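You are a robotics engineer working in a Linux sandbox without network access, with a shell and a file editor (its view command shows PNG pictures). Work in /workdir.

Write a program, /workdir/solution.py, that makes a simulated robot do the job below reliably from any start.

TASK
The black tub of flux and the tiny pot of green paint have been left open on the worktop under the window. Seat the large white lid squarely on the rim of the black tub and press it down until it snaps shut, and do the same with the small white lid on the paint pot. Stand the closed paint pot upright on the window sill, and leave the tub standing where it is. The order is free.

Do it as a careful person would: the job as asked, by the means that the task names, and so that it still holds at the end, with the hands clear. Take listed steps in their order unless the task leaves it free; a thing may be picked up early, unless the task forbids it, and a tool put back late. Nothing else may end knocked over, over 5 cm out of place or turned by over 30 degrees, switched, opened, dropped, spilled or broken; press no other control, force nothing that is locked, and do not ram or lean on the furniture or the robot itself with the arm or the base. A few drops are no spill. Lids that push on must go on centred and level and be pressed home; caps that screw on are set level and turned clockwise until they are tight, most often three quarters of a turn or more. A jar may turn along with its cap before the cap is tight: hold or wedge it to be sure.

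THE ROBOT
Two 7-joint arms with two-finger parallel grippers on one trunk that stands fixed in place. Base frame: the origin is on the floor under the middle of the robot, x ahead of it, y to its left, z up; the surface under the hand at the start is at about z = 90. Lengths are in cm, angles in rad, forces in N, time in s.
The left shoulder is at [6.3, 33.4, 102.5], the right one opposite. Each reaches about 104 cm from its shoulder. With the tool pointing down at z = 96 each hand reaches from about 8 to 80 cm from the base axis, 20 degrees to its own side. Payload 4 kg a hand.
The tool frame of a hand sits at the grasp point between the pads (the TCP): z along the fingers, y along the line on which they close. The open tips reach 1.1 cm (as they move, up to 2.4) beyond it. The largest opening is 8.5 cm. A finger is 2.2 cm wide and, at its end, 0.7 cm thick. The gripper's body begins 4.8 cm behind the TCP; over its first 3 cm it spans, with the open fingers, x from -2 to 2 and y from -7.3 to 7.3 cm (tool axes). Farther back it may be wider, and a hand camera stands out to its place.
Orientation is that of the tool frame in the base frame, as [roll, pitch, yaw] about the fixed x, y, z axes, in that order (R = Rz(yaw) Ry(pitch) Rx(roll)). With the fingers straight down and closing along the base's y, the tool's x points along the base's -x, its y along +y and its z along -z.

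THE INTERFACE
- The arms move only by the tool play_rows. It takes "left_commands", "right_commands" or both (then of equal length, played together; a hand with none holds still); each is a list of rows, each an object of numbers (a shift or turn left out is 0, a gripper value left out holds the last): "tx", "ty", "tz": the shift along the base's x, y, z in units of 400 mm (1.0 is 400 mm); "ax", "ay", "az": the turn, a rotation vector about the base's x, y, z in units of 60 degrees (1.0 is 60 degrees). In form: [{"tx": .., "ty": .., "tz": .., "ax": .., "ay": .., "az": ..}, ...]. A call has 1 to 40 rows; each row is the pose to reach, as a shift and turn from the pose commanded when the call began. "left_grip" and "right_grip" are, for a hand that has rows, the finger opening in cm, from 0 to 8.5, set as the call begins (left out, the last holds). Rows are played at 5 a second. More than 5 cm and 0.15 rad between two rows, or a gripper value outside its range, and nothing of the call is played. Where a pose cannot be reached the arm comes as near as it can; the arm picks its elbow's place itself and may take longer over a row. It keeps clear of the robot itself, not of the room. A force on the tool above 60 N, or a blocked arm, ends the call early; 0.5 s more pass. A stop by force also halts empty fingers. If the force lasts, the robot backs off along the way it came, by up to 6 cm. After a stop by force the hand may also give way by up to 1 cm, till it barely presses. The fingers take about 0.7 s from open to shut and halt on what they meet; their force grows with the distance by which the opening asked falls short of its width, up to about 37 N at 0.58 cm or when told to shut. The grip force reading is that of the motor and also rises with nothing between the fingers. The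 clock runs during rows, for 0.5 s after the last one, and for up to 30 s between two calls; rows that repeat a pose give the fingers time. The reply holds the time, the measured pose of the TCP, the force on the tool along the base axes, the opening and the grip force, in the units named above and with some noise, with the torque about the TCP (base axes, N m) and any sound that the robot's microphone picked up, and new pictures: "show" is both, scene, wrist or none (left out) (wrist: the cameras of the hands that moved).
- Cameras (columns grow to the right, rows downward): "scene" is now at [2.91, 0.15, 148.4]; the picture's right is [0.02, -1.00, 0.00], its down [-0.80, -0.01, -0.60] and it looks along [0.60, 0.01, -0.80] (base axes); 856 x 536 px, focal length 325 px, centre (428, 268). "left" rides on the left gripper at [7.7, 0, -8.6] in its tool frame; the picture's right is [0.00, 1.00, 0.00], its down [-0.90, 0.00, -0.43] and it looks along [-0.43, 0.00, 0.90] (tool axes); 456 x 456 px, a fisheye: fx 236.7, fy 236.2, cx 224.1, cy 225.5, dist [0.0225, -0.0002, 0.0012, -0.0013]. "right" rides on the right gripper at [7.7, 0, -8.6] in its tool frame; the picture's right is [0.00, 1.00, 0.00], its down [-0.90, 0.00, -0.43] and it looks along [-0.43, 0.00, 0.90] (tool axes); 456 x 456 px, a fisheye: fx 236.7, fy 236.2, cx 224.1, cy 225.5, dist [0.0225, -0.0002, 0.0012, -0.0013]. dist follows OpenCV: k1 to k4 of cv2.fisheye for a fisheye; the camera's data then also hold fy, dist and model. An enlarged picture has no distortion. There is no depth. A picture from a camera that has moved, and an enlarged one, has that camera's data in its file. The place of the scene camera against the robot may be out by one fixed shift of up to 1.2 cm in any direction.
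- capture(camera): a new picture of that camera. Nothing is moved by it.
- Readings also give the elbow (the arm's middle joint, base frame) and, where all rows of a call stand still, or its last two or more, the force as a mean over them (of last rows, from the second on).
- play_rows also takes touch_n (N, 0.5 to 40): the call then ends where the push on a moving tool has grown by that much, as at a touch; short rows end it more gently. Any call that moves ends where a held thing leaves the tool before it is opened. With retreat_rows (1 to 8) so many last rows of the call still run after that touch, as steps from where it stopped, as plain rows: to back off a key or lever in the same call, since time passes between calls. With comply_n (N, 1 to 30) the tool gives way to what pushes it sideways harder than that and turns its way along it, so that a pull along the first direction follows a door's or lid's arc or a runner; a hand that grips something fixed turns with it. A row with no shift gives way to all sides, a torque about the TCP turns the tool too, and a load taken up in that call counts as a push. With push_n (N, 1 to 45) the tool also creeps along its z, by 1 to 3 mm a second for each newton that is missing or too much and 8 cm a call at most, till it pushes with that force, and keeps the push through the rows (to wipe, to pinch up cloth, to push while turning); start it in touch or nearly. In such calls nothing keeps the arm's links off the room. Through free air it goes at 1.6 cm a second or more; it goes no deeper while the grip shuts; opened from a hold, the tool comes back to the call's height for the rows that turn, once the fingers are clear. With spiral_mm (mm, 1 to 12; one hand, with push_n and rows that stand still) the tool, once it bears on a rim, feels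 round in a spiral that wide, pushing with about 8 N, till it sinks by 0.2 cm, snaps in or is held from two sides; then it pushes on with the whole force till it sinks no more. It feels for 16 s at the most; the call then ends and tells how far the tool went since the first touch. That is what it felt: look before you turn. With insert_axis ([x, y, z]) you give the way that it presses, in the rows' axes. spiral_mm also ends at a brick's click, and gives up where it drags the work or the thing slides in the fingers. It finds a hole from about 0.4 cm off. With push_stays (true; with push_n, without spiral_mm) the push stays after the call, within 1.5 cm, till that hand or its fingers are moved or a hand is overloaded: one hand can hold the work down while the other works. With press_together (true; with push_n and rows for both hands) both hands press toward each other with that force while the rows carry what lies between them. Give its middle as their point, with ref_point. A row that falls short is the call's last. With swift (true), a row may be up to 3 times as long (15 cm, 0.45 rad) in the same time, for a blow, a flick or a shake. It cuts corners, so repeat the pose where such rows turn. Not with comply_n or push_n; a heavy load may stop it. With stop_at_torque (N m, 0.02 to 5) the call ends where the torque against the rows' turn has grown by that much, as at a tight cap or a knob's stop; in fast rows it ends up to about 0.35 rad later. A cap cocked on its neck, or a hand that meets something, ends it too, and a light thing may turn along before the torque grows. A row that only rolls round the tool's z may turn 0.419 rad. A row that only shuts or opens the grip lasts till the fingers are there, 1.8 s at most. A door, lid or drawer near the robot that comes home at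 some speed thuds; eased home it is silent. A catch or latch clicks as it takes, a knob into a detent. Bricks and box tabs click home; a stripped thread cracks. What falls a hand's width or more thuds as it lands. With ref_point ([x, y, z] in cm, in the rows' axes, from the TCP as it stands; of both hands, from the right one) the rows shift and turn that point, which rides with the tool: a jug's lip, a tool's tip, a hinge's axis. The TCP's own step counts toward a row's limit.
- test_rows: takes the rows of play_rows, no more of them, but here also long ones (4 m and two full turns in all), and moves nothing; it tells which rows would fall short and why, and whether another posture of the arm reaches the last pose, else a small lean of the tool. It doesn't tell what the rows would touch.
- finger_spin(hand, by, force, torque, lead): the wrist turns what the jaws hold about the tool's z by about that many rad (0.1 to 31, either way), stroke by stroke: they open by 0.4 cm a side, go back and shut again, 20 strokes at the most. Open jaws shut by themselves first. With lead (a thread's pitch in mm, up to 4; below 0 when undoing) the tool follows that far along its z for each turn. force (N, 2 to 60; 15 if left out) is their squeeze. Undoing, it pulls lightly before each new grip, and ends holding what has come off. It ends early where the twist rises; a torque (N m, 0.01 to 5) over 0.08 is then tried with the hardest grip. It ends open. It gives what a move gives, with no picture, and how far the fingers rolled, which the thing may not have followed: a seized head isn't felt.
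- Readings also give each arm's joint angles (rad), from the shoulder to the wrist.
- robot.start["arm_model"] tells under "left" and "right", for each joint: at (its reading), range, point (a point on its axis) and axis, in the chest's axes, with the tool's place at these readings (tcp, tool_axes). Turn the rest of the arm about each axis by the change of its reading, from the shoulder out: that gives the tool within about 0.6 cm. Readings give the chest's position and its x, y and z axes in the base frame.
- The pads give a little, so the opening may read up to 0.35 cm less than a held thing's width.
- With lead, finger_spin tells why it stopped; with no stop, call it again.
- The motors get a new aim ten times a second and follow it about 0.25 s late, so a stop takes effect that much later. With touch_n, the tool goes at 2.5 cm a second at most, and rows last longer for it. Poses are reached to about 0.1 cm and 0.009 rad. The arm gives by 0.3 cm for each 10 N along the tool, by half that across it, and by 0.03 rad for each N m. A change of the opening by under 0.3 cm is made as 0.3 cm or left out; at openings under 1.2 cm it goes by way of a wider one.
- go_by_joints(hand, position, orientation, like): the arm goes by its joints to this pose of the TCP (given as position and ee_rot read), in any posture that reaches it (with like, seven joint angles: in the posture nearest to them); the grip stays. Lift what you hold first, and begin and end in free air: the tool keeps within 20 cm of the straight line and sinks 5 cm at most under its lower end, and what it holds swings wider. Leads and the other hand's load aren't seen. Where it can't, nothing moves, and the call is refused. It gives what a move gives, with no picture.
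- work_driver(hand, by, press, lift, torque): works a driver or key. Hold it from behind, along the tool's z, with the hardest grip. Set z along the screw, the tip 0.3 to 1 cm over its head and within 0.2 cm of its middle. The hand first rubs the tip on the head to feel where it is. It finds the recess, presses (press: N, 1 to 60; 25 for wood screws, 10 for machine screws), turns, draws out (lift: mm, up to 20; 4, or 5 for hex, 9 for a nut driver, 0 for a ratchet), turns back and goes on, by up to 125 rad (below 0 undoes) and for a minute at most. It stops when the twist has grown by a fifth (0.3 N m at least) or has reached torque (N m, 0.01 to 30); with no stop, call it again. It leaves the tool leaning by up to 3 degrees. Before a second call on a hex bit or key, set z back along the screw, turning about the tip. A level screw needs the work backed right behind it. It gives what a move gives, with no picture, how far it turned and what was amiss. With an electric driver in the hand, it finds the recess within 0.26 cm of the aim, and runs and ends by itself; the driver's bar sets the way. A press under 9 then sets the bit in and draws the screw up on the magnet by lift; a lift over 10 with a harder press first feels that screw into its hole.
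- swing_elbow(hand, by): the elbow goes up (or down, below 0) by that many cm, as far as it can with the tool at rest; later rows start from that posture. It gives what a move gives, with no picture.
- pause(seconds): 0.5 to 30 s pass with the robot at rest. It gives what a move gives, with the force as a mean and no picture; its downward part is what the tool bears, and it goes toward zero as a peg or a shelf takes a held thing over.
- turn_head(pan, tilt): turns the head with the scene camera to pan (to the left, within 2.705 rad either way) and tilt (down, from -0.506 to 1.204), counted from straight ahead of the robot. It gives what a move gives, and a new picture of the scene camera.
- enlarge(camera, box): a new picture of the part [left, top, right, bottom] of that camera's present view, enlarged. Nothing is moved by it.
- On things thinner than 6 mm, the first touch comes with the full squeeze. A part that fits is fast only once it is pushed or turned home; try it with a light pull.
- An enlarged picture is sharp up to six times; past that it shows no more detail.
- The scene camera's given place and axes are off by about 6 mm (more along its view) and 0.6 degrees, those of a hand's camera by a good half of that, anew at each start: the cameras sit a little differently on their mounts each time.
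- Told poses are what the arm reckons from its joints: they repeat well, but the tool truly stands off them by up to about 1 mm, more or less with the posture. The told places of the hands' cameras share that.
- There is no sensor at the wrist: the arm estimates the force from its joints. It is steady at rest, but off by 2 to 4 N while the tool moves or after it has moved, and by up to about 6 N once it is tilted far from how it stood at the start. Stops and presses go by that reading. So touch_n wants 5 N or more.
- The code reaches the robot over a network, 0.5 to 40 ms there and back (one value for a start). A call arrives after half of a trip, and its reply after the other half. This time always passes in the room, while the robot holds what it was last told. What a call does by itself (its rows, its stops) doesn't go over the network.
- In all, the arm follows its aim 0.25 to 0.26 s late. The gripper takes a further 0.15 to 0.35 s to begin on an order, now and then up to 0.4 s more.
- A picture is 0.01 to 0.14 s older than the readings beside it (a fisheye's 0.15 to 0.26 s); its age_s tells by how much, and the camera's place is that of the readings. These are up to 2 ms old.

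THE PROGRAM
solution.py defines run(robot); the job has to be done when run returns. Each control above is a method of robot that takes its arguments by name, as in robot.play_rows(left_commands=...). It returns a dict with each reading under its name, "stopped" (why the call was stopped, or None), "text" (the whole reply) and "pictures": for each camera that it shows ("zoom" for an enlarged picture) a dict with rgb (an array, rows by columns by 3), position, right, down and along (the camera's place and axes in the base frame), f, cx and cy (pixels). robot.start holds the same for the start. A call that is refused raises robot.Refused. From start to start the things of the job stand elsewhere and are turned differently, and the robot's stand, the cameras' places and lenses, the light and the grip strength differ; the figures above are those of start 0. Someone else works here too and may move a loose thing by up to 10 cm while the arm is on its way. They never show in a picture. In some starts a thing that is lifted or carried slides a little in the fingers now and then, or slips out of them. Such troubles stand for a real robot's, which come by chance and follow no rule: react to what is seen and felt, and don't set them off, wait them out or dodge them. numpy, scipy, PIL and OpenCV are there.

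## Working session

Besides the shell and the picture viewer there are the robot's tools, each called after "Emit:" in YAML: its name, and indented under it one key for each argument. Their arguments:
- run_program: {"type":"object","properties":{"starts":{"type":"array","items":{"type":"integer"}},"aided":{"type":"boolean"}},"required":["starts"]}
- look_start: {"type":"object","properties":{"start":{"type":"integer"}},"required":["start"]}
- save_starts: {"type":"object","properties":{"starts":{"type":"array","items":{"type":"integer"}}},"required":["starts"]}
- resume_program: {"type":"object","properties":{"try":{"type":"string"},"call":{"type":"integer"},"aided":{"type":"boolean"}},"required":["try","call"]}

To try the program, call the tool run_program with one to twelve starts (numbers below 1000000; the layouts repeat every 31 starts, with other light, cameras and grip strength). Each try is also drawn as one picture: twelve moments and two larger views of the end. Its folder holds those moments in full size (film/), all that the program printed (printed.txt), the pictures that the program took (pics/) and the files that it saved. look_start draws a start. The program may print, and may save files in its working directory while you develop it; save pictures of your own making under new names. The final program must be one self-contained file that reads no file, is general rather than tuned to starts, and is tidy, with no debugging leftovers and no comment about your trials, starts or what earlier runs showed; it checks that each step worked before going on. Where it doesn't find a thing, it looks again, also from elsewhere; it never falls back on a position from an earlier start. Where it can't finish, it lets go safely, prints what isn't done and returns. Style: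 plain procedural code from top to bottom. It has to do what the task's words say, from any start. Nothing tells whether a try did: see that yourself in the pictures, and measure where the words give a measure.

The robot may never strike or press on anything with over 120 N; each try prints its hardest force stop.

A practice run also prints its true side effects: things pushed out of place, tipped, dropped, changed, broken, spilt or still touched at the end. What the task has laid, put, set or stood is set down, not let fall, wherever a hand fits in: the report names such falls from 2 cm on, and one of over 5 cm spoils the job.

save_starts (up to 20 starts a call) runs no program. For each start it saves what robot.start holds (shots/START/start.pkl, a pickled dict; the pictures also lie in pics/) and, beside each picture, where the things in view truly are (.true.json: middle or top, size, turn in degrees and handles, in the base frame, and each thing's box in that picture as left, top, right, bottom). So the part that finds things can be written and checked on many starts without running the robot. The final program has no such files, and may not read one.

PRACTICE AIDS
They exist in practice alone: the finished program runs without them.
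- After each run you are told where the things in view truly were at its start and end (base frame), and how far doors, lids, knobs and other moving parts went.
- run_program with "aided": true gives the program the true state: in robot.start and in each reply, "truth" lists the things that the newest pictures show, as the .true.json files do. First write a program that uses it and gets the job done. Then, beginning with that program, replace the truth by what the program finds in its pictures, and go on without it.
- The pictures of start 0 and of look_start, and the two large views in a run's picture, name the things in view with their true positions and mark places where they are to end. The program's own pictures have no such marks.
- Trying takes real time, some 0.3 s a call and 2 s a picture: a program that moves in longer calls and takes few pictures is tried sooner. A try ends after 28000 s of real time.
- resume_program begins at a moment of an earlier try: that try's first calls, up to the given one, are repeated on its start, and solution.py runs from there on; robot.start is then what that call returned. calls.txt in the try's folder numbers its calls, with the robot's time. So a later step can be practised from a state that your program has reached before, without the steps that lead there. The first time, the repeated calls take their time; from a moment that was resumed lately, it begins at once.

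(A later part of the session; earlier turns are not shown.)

```bash
cd /workdir && cmp solution.py dev/final_v1.py && echo same && wc -l solution.py && cat dev/ends.py && ls runs | tail -30 && python3 dev/ends.py '035_*' && cp /tmp/ends.png /tmp/ends35.png && python3 dev/ends.py '036_*' && cp /tmp/ends.png /tmp/ends36.png
```

```text
same
1105 solution.py
import sys,glob,cv2,numpy as np
ims=[]
for d in sorted(glob.glob('runs/'+sys.argv[1])):
    im=cv2.imread(sorted(glob.glob(d+'/film/*.png'))[-1]); h,w=im.shape[:2]
    im=cv2.resize(im[int(.24*h):int(.68*h),int(.30*w):int(.72*w)],(480,315),interpolation=cv2.INTER_CUBIC)
    cv2.putText(im,d.split('start')[1],(4,22),0,0.8,(0,0,255),2); ims.append(im)
while len(ims)%3: ims.append(ims[0]*0)
cv2.imwrite('/tmp/ends.png',np.vstack([np.hstack(ims[i:i+3]) for i in range(0,len(ims),3)]))
034_start311
034_start312
034_start313
034_start314
034_start315
034_start316
034_start317
034_start318
034_start319
034_start320
034_start321
035_start322
035_start323
035_start324
035_start325
035_start326
035_start327
035_start328
035_start329
035_start330
035_start331
036_start332
036_start333
036_start334
036_start335
036_start336
036_start337
036_start338
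036_start339
036_start340
```

View /tmp/ends35.png

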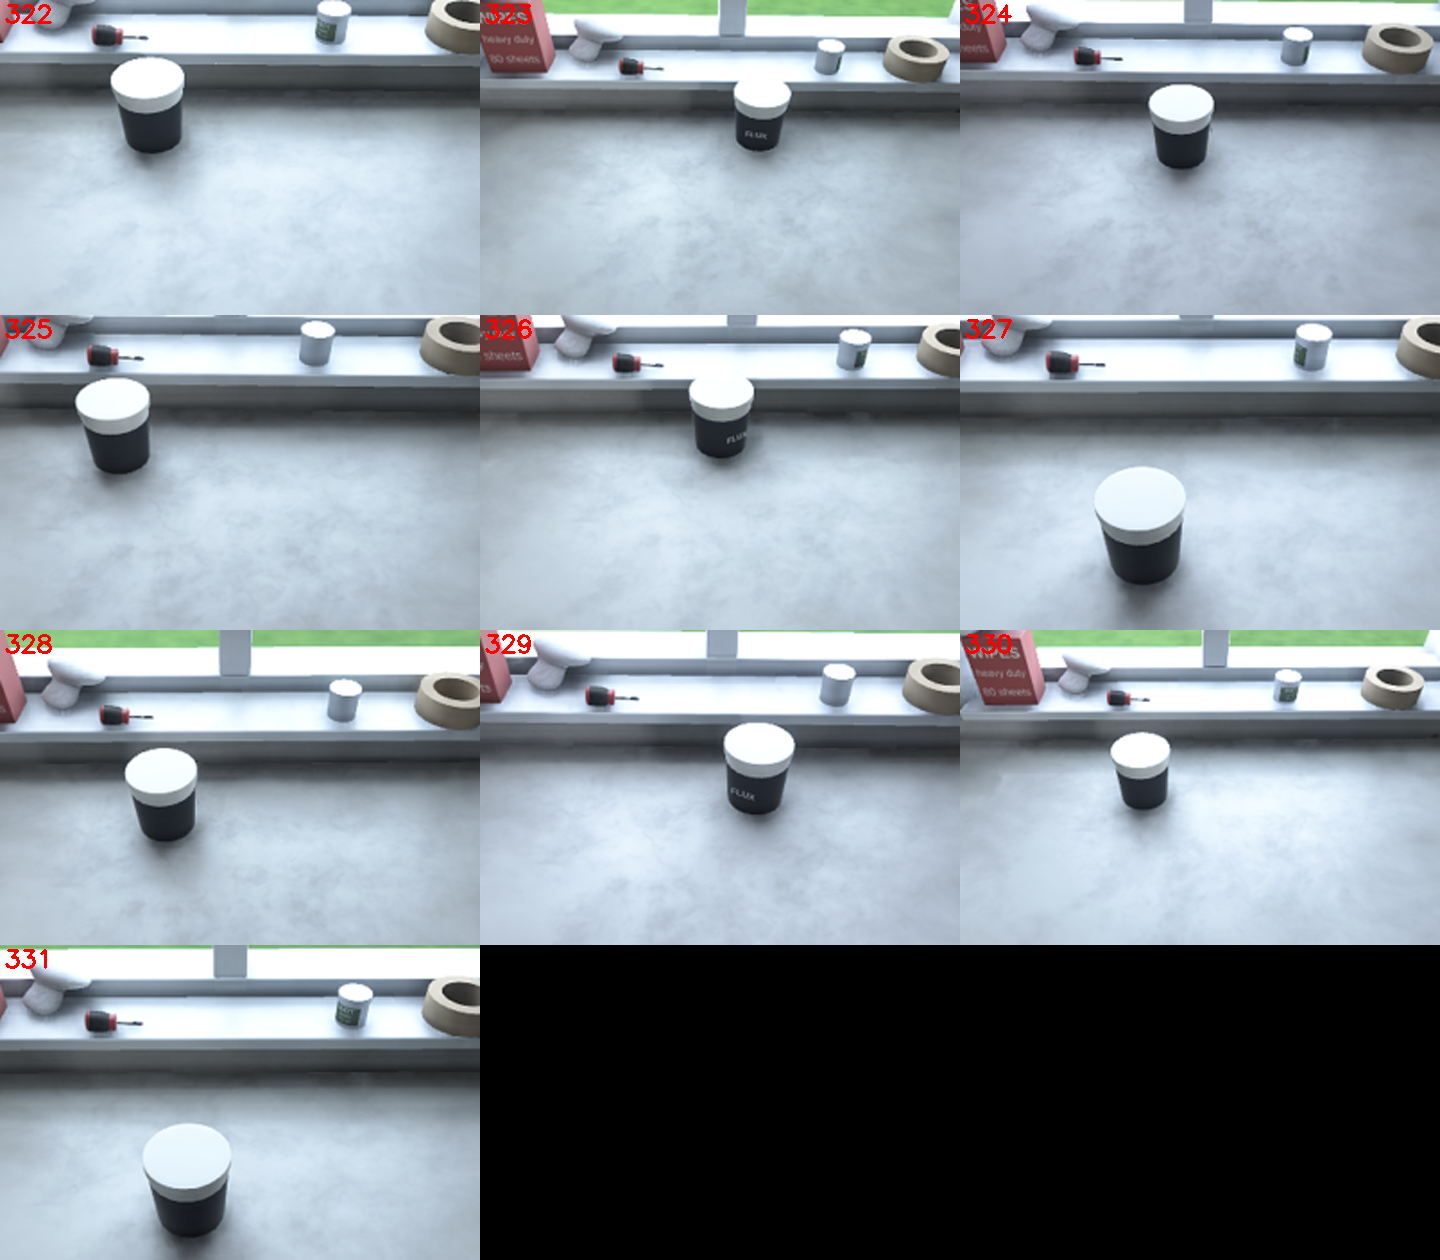

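View /tmp/ends36.png

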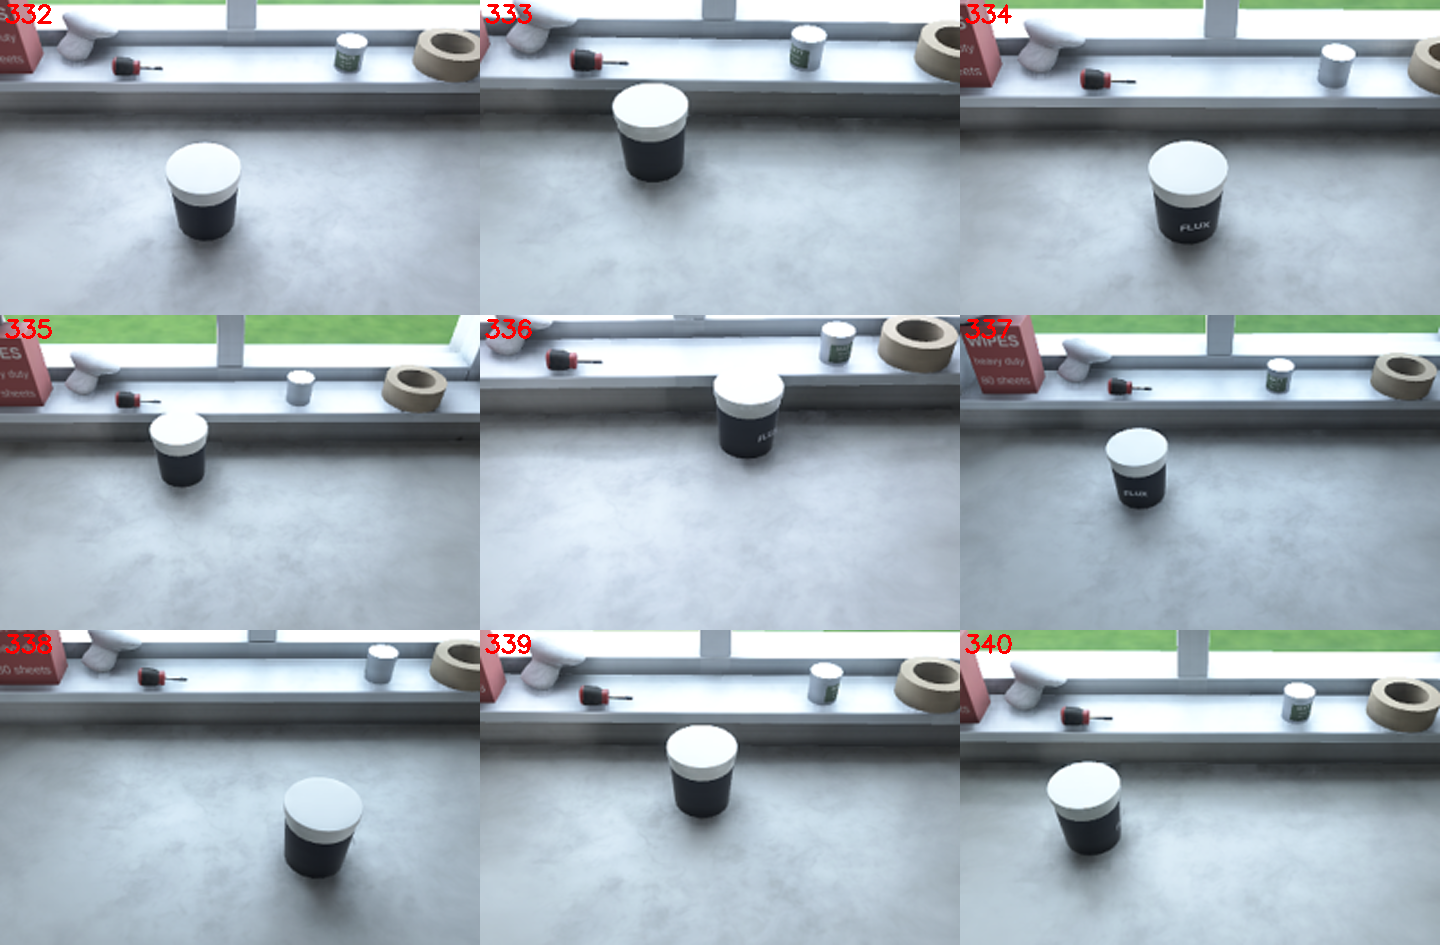

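```bash
cd /workdir && for s in 322 325 327 330; do d=$(ls -d runs/035_start$s); echo "== $d"; ls $d; cat $d/printed.txt; echo; done
```

```text
== runs/035_start322
calls.txt
film
film.png
pics
printed.txt
solution.py
Trying again: the small lid is not in the fingers as it was taken.
Done: close the paint pot
Done: stand the pot on the sill
Done: close the flux tub

== runs/035_start325
calls.txt
film
film.png
pics
printed.txt
solution.py
Trying again: the right hand was stopped: stopped in row 8 (right hand): the held thing left the tool; the commanded pose is now the measured one.
Done: close the paint pot
Done: stand the pot on the sill
Done: close the flux tub

== runs/035_start327
calls.txt
film
film.png
pics
printed.txt
solution.py
Trying again: the right hand was stopped: stopped in row 3 (right hand): the held thing left the tool; the commanded pose is now the measured one.
Done: close the paint pot
Done: stand the pot on the sill
Done: close the flux tub

== runs/035_start330
calls.txt
film
film.png
pics
printed.txt
solution.py
Trying again: the right hand did not get to where it was sent.
Done: close the paint pot
Done: stand the pot on the sill
Done: close the flux tub
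```

```bash
cd /workdir && for s in 322 325 327 330; do d=runs/035_start$s; echo "== $d"; cmp $d/solution.py solution.py && echo same_prog; ls $d/pics | grep png | tr '\n' ' '; echo; head -45 $d/calls.txt | cut -c1-200; echo; done
```

```text
== runs/035_start322
same_prog
000_left.png 000_right.png 000_scene.png 005_scene.png 010_right.png 011_zoom.png 015_right.png 016_zoom.png 018_right.png 019_zoom.png 021_zoom.png 025_zoom.png 029_zoom.png 033_zoom.png 036_zoom.png 038_right.png 039_zoom.png 042_right.png 043_zoom.png 046_zoom.png 055_zoom.png 062_right.png 066_scene.png 069_right.png 070_zoom.png 073_right.png 074_zoom.png 077_zoom.png 086_zoom.png 087_zoom.png 089_zoom.png 096_right.png 097_zoom.png 102_zoom.png 117_right.png 120_right.png 121_zoom.png 125_zoom.png 132_zoom.png 134_zoom.png 141_right.png 142_zoom.png 145_right.png 146_zoom.png 150_right.png 151_zoom.png 160_zoom.png 178_zoom.png 196_right.png 197_zoom.png 203_zoom.png 
1 6.9 s go_by_joints
2 13.9 s go_by_joints
3 15.1 s turn_head
4 16.7 s play_rows
5 21.0 s play_rows
6 23.1 s play_rows
7 23.1 s capture
8 23.3 s enlarge
9 25.9 s play_rows
10 27.0 s play_rows
11 27.0 s capture
12 27.2 s enlarge
13 29.4 s play_rows
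14 29.5 s capture
15 29.6 s enlarge
16 30.9 s play_rows
17 30.9 s enlarge
18 31.8 s play_rows
19 35.3 s play_rows
20 35.4 s enlarge
21 38.8 s play_rows
22 42.2 s play_rows
23 42.2 s enlarge
24 46.6 s play_rows
25 47.7 s play_rows
26 47.8 s enlarge
27 49.0 s play_rows
28 50.6 s play_rows
29 50.6 s enlarge
30 52.3 s play_rows
31 52.4 s capture
32 52.5 s enlarge
33 55.0 s play_rows
34 55.0 s capture
35 55.1 s enlarge
36 57.4 s play_rows
37 59.0 s play_rows
38 59.0 s enlarge
39 61.1 s play_rows
40 63.1 s play_rows
41 64.4 s play_rows
42 65.6 s play_rows
43 68.2 s play_rows
44 69.3 s play_rows
45 69.3 s enlarge

== runs/035_start325
same_prog
000_left.png 000_right.png 000_scene.png 005_scene.png 010_right.png 013_right.png 014_zoom.png 018_right.png 019_zoom.png 021_right.png 024_right.png 025_zoom.png 027_zoom.png 031_zoom.png 035_zoom.png 039_zoom.png 042_zoom.png 044_right.png 045_zoom.png 048_right.png 049_zoom.png 052_zoom.png 066_right.png 068_right.png 069_zoom.png 071_right.png 072_zoom.png 076_zoom.png 084_zoom.png 085_zoom.png 088_zoom.png 095_right.png 096_zoom.png 101_zoom.png 115_right.png 118_right.png 119_zoom.png 122_zoom.png 129_zoom.png 132_zoom.png 139_right.png 140_zoom.png 143_right.png 144_zoom.png 148_right.png 149_zoom.png 157_zoom.png 175_zoom.png 192_right.png 193_zoom.png 198_zoom.png 
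1 6.8 s go_by_joints
2 14.1 s go_by_joints
3 15.3 s turn_head
4 16.6 s play_rows
5 20.4 s play_rows
6 21.7 s play_rows
7 21.7 s capture
8 22.6 s play_rows
9 23.8 s play_rows
10 23.8 s capture
11 23.9 s enlarge
12 26.8 s play_rows
13 28.6 s play_rows
14 28.6 s capture
15 28.7 s enlarge
16 30.9 s play_rows
17 30.9 s capture
18 32.2 s play_rows
19 32.2 s capture
20 32.4 s enlarge
21 33.6 s play_rows
22 33.6 s enlarge
23 34.5 s play_rows
24 38.0 s play_rows
25 38.0 s enlarge
26 41.4 s play_rows
27 44.7 s play_rows
28 44.7 s enlarge
29 49.0 s play_rows
30 50.1 s play_rows
31 50.1 s enlarge
32 51.5 s play_rows
33 53.0 s play_rows
34 53.0 s enlarge
35 54.7 s play_rows
36 54.7 s capture
37 54.8 s enlarge
38 57.3 s play_rows
39 57.3 s capture
40 57.3 s enlarge
41 59.2 s play_rows
42 60.7 s play_rows
43 60.7 s enlarge
44 62.9 s play_rows
45 64.7 s play_rows

== runs/035_start327
same_prog
000_left.png 000_right.png 000_scene.png 005_scene.png 010_right.png 011_zoom.png 014_right.png 015_zoom.png 018_right.png 021_scene.png 024_right.png 025_zoom.png 028_zoom.png 032_zoom.png 036_zoom.png 040_zoom.png 043_zoom.png 045_right.png 046_zoom.png 049_right.png 050_zoom.png 053_zoom.png 065_right.png 066_zoom.png 069_right.png 070_zoom.png 073_zoom.png 082_zoom.png 083_zoom.png 085_zoom.png 087_zoom.png 090_zoom.png 097_right.png 098_zoom.png 103_zoom.png 117_right.png 120_right.png 121_zoom.png 124_zoom.png 131_zoom.png 134_zoom.png 141_right.png 142_zoom.png 145_right.png 146_zoom.png 150_right.png 151_zoom.png 159_zoom.png 176_zoom.png 193_right.png 194_zoom.png 200_zoom.png 
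1 6.5 s go_by_joints
2 13.7 s go_by_joints
3 14.8 s turn_head
4 16.1 s play_rows
5 19.3 s play_rows
6 20.6 s play_rows
7 20.6 s capture
8 20.7 s enlarge
9 23.0 s play_rows
10 24.3 s play_rows
11 24.3 s capture
12 24.4 s enlarge
13 26.6 s play_rows
14 26.6 s capture
15 27.9 s play_rows
16 29.8 s play_rows
17 30.8 s turn_head
18 33.2 s play_rows
19 34.7 s play_rows
20 34.7 s capture
21 34.8 s enlarge
22 36.0 s play_rows
23 36.0 s enlarge
24 36.9 s play_rows
25 41.2 s play_rows
26 41.2 s enlarge
27 44.6 s play_rows
28 47.9 s play_rows
29 47.9 s enlarge
30 52.2 s play_rows
31 53.3 s play_rows
32 53.3 s enlarge
33 54.5 s play_rows
34 56.0 s play_rows
35 56.1 s enlarge
36 57.7 s play_rows
37 57.7 s capture
38 57.9 s enlarge
39 59.9 s play_rows
40 59.9 s capture
41 60.0 s enlarge
42 61.8 s play_rows
43 63.3 s play_rows
44 63.4 s enlarge
45 65.4 s play_rows

== runs/035_start330
same_prog
000_left.png 000_right.png 000_scene.png 005_scene.png 010_right.png 011_zoom.png 014_right.png 015_zoom.png 018_right.png 019_zoom.png 021_zoom.png 025_zoom.png 029_zoom.png 033_zoom.png 036_zoom.png 038_right.png 039_zoom.png 042_right.png 043_zoom.png 046_zoom.png 055_zoom.png 056_zoom.png 058_zoom.png 065_right.png 066_zoom.png 071_zoom.png 085_right.png 088_right.png 089_zoom.png 093_zoom.png 101_zoom.png 103_zoom.png 110_right.png 111_zoom.png 115_right.png 116_zoom.png 119_right.png 120_zoom.png 134_right.png 135_zoom.png 139_right.png 140_zoom.png 148_zoom.png 165_zoom.png 181_right.png 182_zoom.png 188_zoom.png 
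1 9.2 s go_by_joints
2 16.6 s go_by_joints
3 17.7 s turn_head
4 19.4 s play_rows
5 22.7 s play_rows
6 24.0 s play_rows
7 24.0 s capture
8 24.2 s enlarge
9 26.9 s play_rows
10 28.2 s play_rows
11 28.2 s capture
12 28.2 s enlarge
13 30.4 s play_rows
14 30.5 s capture
15 30.6 s enlarge
16 31.8 s play_rows
17 31.8 s enlarge
18 32.7 s play_rows
19 36.2 s play_rows
20 36.2 s enlarge
21 39.6 s play_rows
22 42.9 s play_rows
23 42.9 s enlarge
24 47.2 s play_rows
25 48.3 s play_rows
26 48.3 s enlarge
27 49.5 s play_rows
28 51.0 s play_rows
29 51.0 s enlarge
30 52.7 s play_rows
31 52.7 s capture
32 52.9 s enlarge
33 55.1 s play_rows
34 55.1 s capture
35 55.1 s enlarge
36 57.8 s play_rows
37 60.0 s play_rows
38 60.0 s enlarge
39 62.1 s play_rows
40 64.0 s play_rows
41 65.1 s play_rows
42 66.2 s play_rows
43 68.8 s play_rows
44 69.8 s play_rows
45 69.9 s enlarge
```

View /workdir/runs/035_start325/film.png

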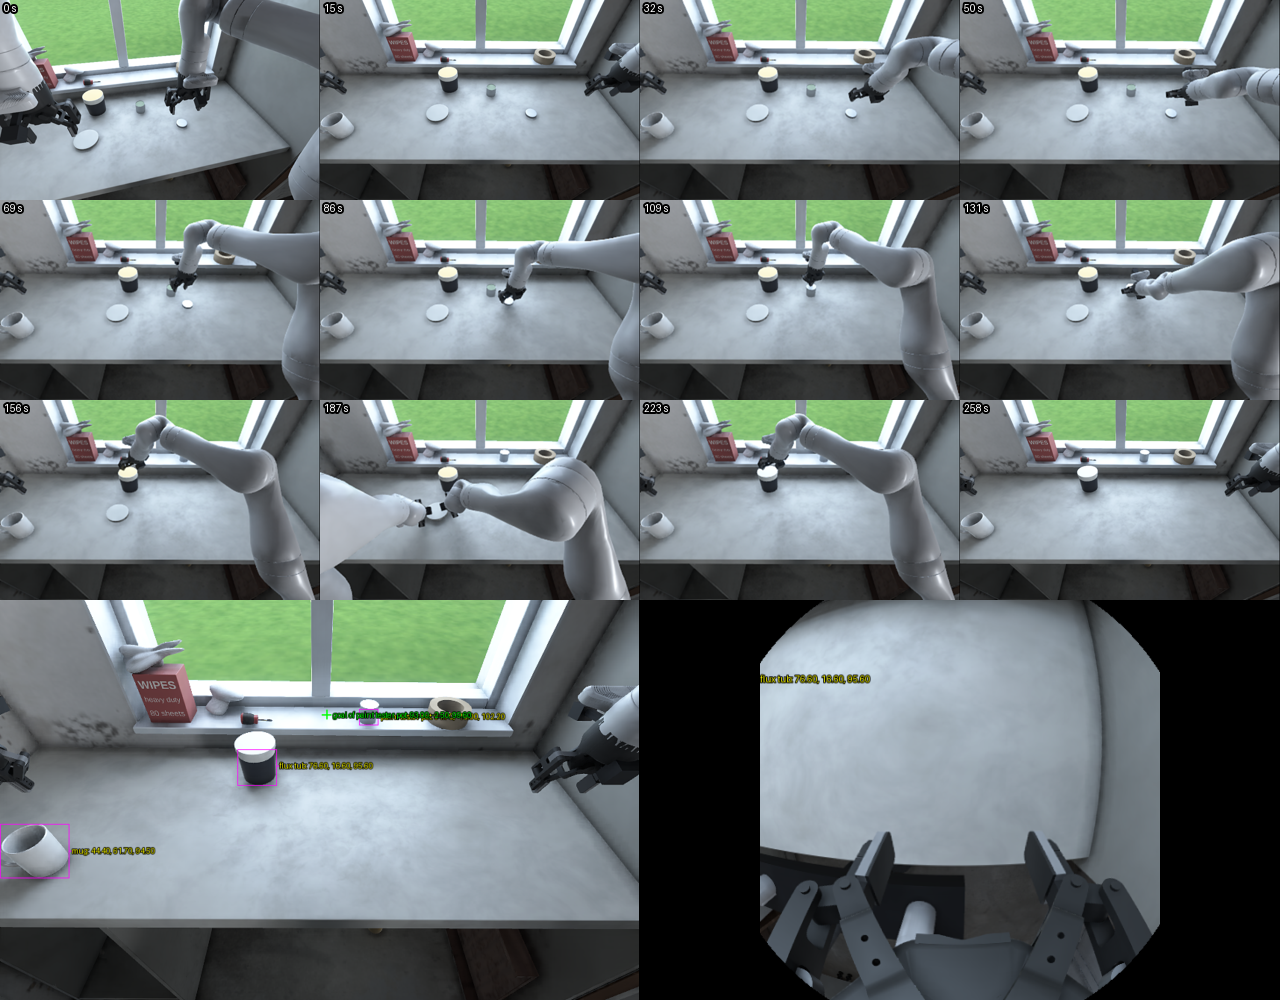

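View /workdir/runs/035_start322/film.png

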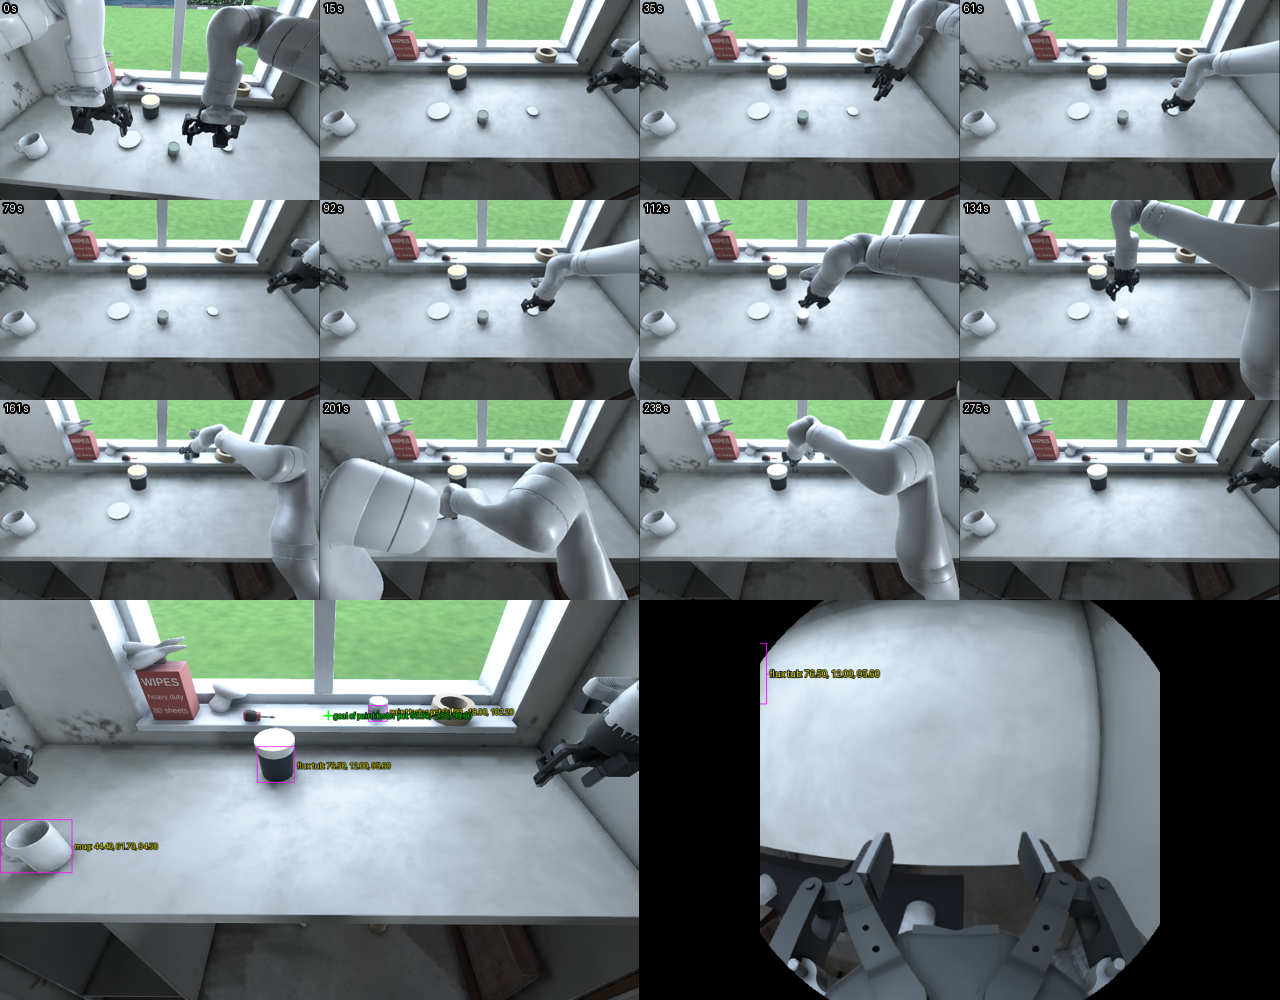

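View /workdir/runs/035_start327/film.png

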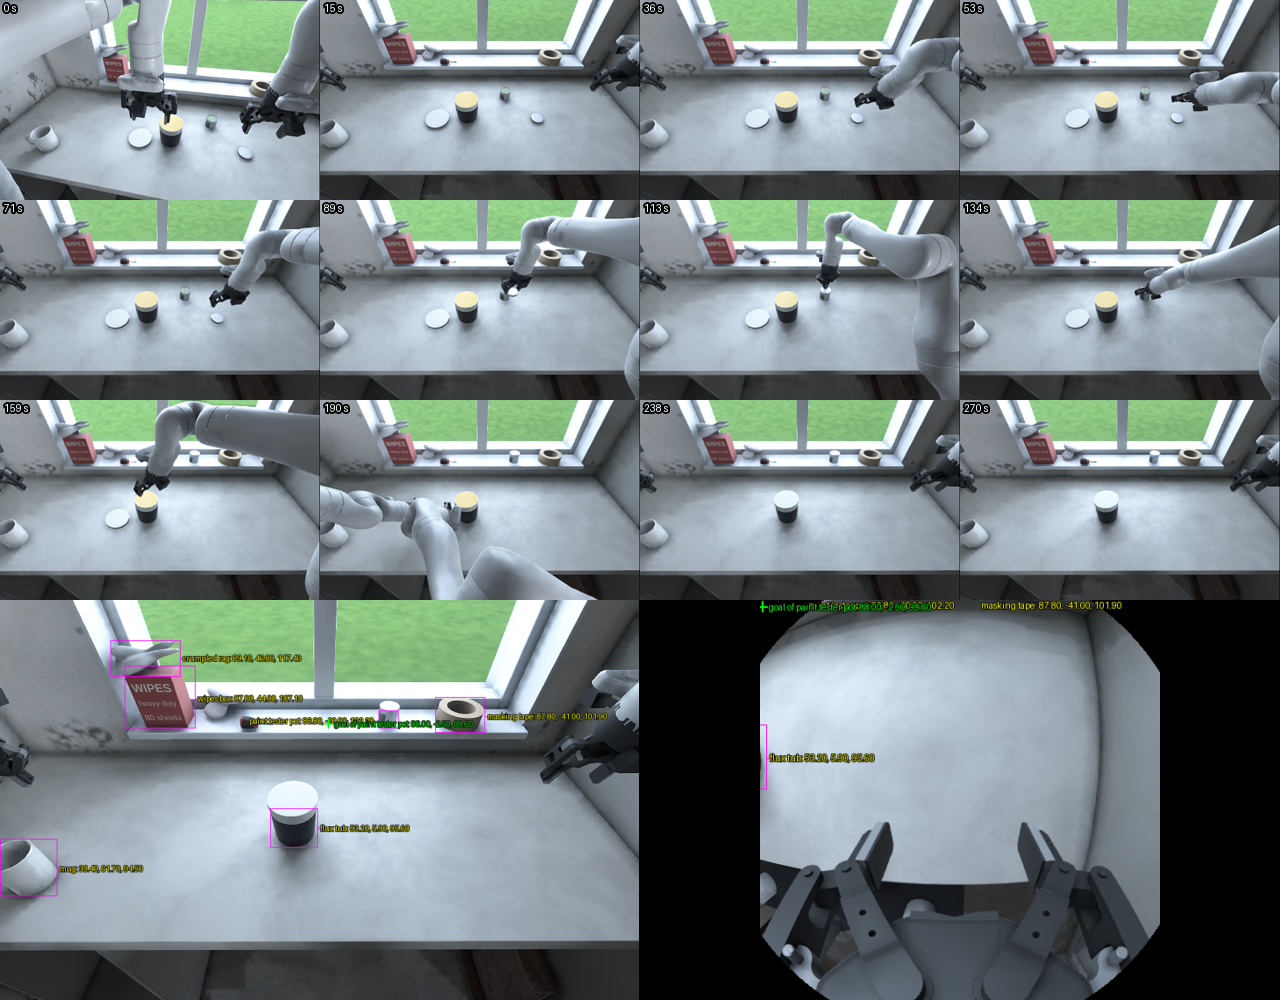

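```bash
cd /workdir && python3 - <<'E'
import cv2,numpy as np
def sheet(d,names,out):
    ims=[]
    for n in names:
        im=cv2.imread(f'runs/{d}/pics/{n}.png'); im=cv2.resize(im,(360,360)); cv2.putText(im,d[-3:]+' '+n,(4,20),0,0.6,(0,0,255),2); ims.append(im)
    while len(ims)%4: ims.append(ims[0]*0)
    return np.vstack([np.hstack(ims[i:i+4]) for i in range(0,len(ims),4)])
a=sheet('035_start322',['043_zoom','046_zoom','055_zoom','062_right','066_scene','069_right','073_right','077_zoom'],0)
b=sheet('035_start330',['115_right','116_zoom','119_right','120_zoom','134_right','135_zoom','139_right','148_zoom'],0)
cv2.imwrite('/tmp/chk.png',np.vstack([a,b]))
E
sed -n 100,125p runs/035_start330/calls.txt
```

```text
100 142.3 s play_rows
101 144.1 s play_rows
102 144.9 s play_rows
103 145.6 s play_rows
104 146.3 s play_rows
105 147.0 s play_rows
106 150.7 s play_rows
107 163.1 s go_by_joints
108 164.6 s play_rows
109 168.8 s play_rows
110 171.1 s play_rows
111 171.1 s capture
112 171.2 s enlarge
113 172.4 s play_rows
114 174.1 s play_rows
115 174.1 s capture
116 174.1 s enlarge
117 176.2 s play_rows
118 180.3 s play_rows
119 181.8 s play_rows
120 183.7 s play_rows
121 187.0 s play_rows
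122 188.7 s play_rows
123 188.7 s enlarge
124 192.7 s play_rows
125 194.4 s play_rows
```

View /tmp/chk.png

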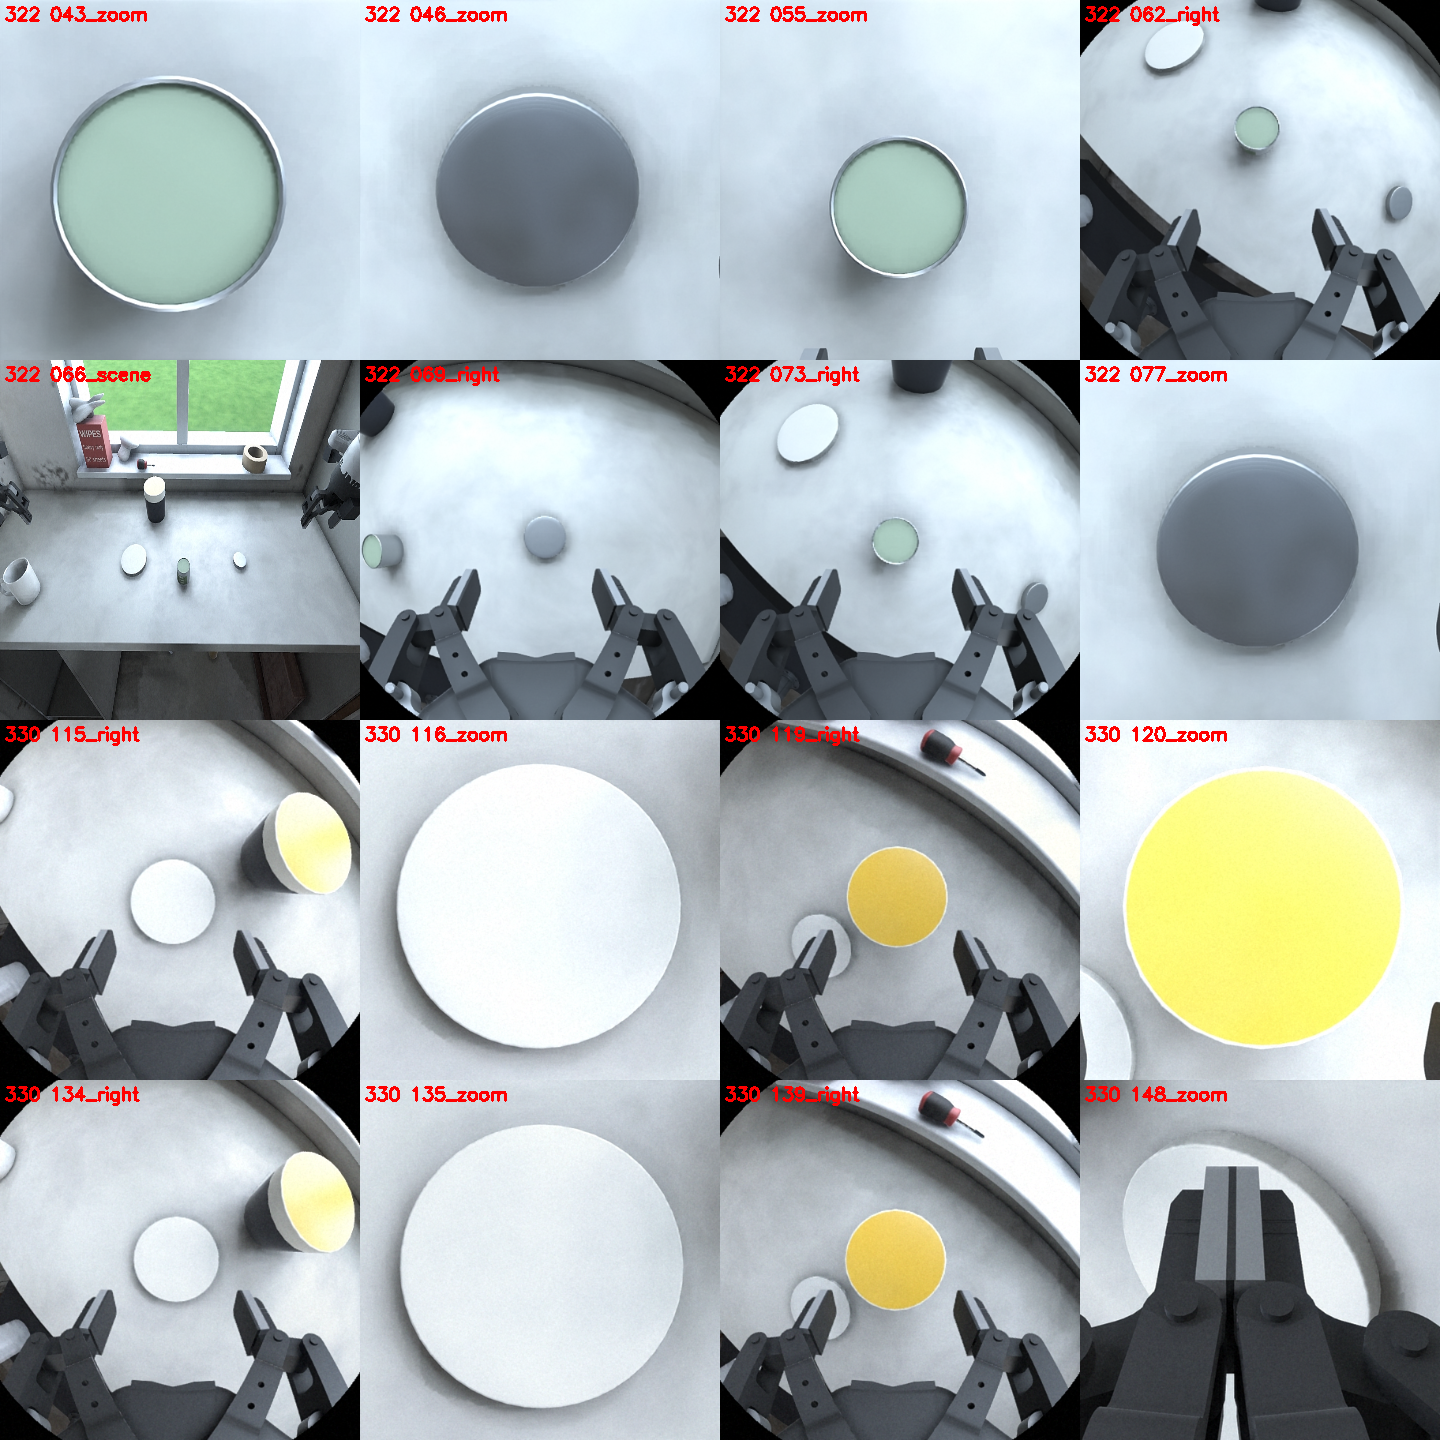

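```bash
cd /workdir && python3 -m py_compile solution.py && echo compiles && grep -nEi 'open\(|imread|imwrite|pickle|truth|np\.load|np\.save|debug|trial|earlier run|start [0-9]|sleep|os\.' solution.py; echo "--- prints"; grep -n 'print(' solution.py; echo "--- imports"; grep -nE '^(import|from) ' solution.py; echo "--- head"; sed -n 1,60p solution.py; echo "--- tail"; tail -60 solution.py; for d in runs/034_* runs/035_* runs/036_*; do cmp -s $d/solution.py solution.py || echo "differs $d"; done; grep -c Done runs/03[456]_*/printed.txt | awk -F: '{print $2}' | sort | uniq -c
```

```text
compiles
--- prints
1082:            print(f"Trying again: {trouble}.")
1103:        print(f"Stopped: {trouble}.")
1105:        print("Done:" if is_done else "NOT done:", step)
--- imports
10:import cv2
11:import numpy as np
12:from scipy.optimize import least_squares
13:from scipy.spatial.transform import Rotation
--- head
"""Close the flux tub and the paint pot, and stand the pot on the window sill.

The head camera finds the things roughly and the right hand's camera measures their round
tops. The small lid and the pot are carried in the right hand's jaws. The large lid is wider
than the jaws open, so it is carried between the flat sides of both shut hands.

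Lengths are in cm, angles in degrees and forces in N. A pose is [x, y, z, yaw, swing_x, swing_y]:
fingers down with the camera toward yaw, then the tips swung out toward (x, y).
"""
import cv2
import numpy as np
from scipy.optimize import least_squares
from scipy.spatial.transform import Rotation

# The room and the things
WORKTOP_Z = 90.0
SILL_Z = 99.6
SILL_DEPTH = 12.8
RADIUS = {"tub": 5.15, "pot": 2.55, "large lid": 5.6, "small lid": 2.8}
HEIGHT = {"tub": 11.2, "pot": 5.2, "large lid": 1.2, "small lid": 1.2}
LID_OF = {"tub": "large lid", "pot": "small lid"}
JAR_OF = {lid: jar for jar, lid in LID_OF.items()}
SEATED_RISE = 0.4  # of a seated lid's top above the rim
SNAPPED_RISE = 0.3
CLOSED_POT_HEIGHT = HEIGHT["pot"] + SNAPPED_RISE

# How the things look
EDGE_RADIUS = {"tub": 4.97, "pot": 2.43, "large lid": 5.52, "small lid": 2.76}  # flux, paint, lids' tops
BRIGHT = np.float32([0.33, 0.33, 0.33])
YELLOW = np.float32([0.25, 0.25, -0.5])
GREEN = np.float32([-1.0, 2.0, -1.0])
TONE = {"tub": YELLOW, "pot": GREEN, "large lid": BRIGHT, "small lid": BRIGHT}
FAINT_EDGE = 0.005

# The robot
SIDE = {"left": 1, "right": -1}
SHOULDER = {"left": np.array([6.3, 33.4, 102.5]), "right": np.array([6.3, -33.4, 102.5])}
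PARKED = {"left": np.array([46.0, 52.0, 114.0]), "right": np.array([46.0, -44.0, 114.0])}
WRIST_TO_TCP = 31.0
WRIST_REACH = (29.0, 70.0)
CAMERA_IN_TOOL = np.array([7.7, 0.0, -8.6])
CAMERA_AXES = {"right": [0.0, 1.0, 0.0], "down": [-0.903, 0.0, -0.43], "along": [-0.43, 0.0, 0.903]}
FINGER_HALF_WIDTH = 1.1

# The ways of working
WIDE = 8.0  # the opening for looking and for going round the small lid
GRIP = 2 * RADIUS["small lid"] - 0.7
SPLAY = 6.0  # turns the two hands apart, so that their wrists stay clear of each other
SQUEEZE = 15.0
SQUEEZE_CREEP = 0.15  # the splayed hands squeeze the large lid forward by this much
PRESS_FORCES = (10, 13, 16, 19, 22, 25, 28, 32, 36, 40, 45)
SEAT_SEARCH = ([(0.0, 0)] + [(0.15, angle) for angle in range(0, 360, 60)]  # distances and directions
               + [(0.27, angle) for angle in range(30, 360, 60)] + [(0.0, 0)])
TOO_AWKWARD = 100.0
NUDGES = 4
TRIES = 12

UP = np.array([0.0, 0.0, 1.0])
DOWN = [0.0, 0.0, -1.0]
state = {}
--- tail
    lid = LID_OF[jar]
    top = find(lid)
    if not lies_on(jar):
        find(jar)
    elif state["snaps"] == snaps:
        if jar not in state["tops"] or apart(top, state["tops"][jar]) > 1.5:
            state["tops"][jar] = np.r_[top[:2], WORKTOP_Z + HEIGHT[jar]]
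        if not press_home(jar) and jar == "tub" and state["nudges"] < NUDGES:
            state["nudges"] += 1
            nudge_large_lid()
            return False
    if state["snaps"] > snaps:
        return True
    plan, put_on = (plan_large_lid, put_on_large_lid) if jar == "tub" else (plan_small_lid, put_on_small_lid)
    cost, *hold = plan(state["tops"][lid])
    if cost < np.inf:
        put_on(*hold)
    else:
        make_room(lid, lambda place: plan(place)[0])
    return False


def draw_back():
    for hand in SIDE:
        if not is_at(hand, parked_pose(hand)):
            slide({hand: 3.0 * UP - 2.0 * rotation(state[hand]).apply(UP)})
    park("left")


def persist(step, *arguments):
    """Repeat a step until it tells that it is done. False if it never does."""
    for _ in range(TRIES):
        try:
            if step(*arguments):
                return True
        except Trouble as trouble:
            print(f"Trying again: {trouble}.")
            draw_back()
    return False


def run(robot):
    state.clear()
    state.update(robot=robot, yaw={"left": 0.0, "right": 0.0}, mount=np.zeros(6),
                 tops={}, sill=np.inf, snaps=0, nudges=0)
    remember(robot.start)
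    done = {"close the paint pot": False, "stand the pot on the sill": False, "close the flux tub": False}
    try:
        for hand in SIDE:
            unfold(hand)
        survey()
        persist(calibrate)
        done["close the paint pot"] = persist(close, "pot", state["snaps"])
        done["stand the pot on the sill"] = done["close the paint pot"] and persist(stand_pot_on_sill)
        done["close the flux tub"] = persist(close, "tub", state["snaps"])
        park("right")
    except Trouble as trouble:
        print(f"Stopped: {trouble}.")
    for step, is_done in done.items():
        print("Done:" if is_done else "NOT done:", step)
     31 3
```

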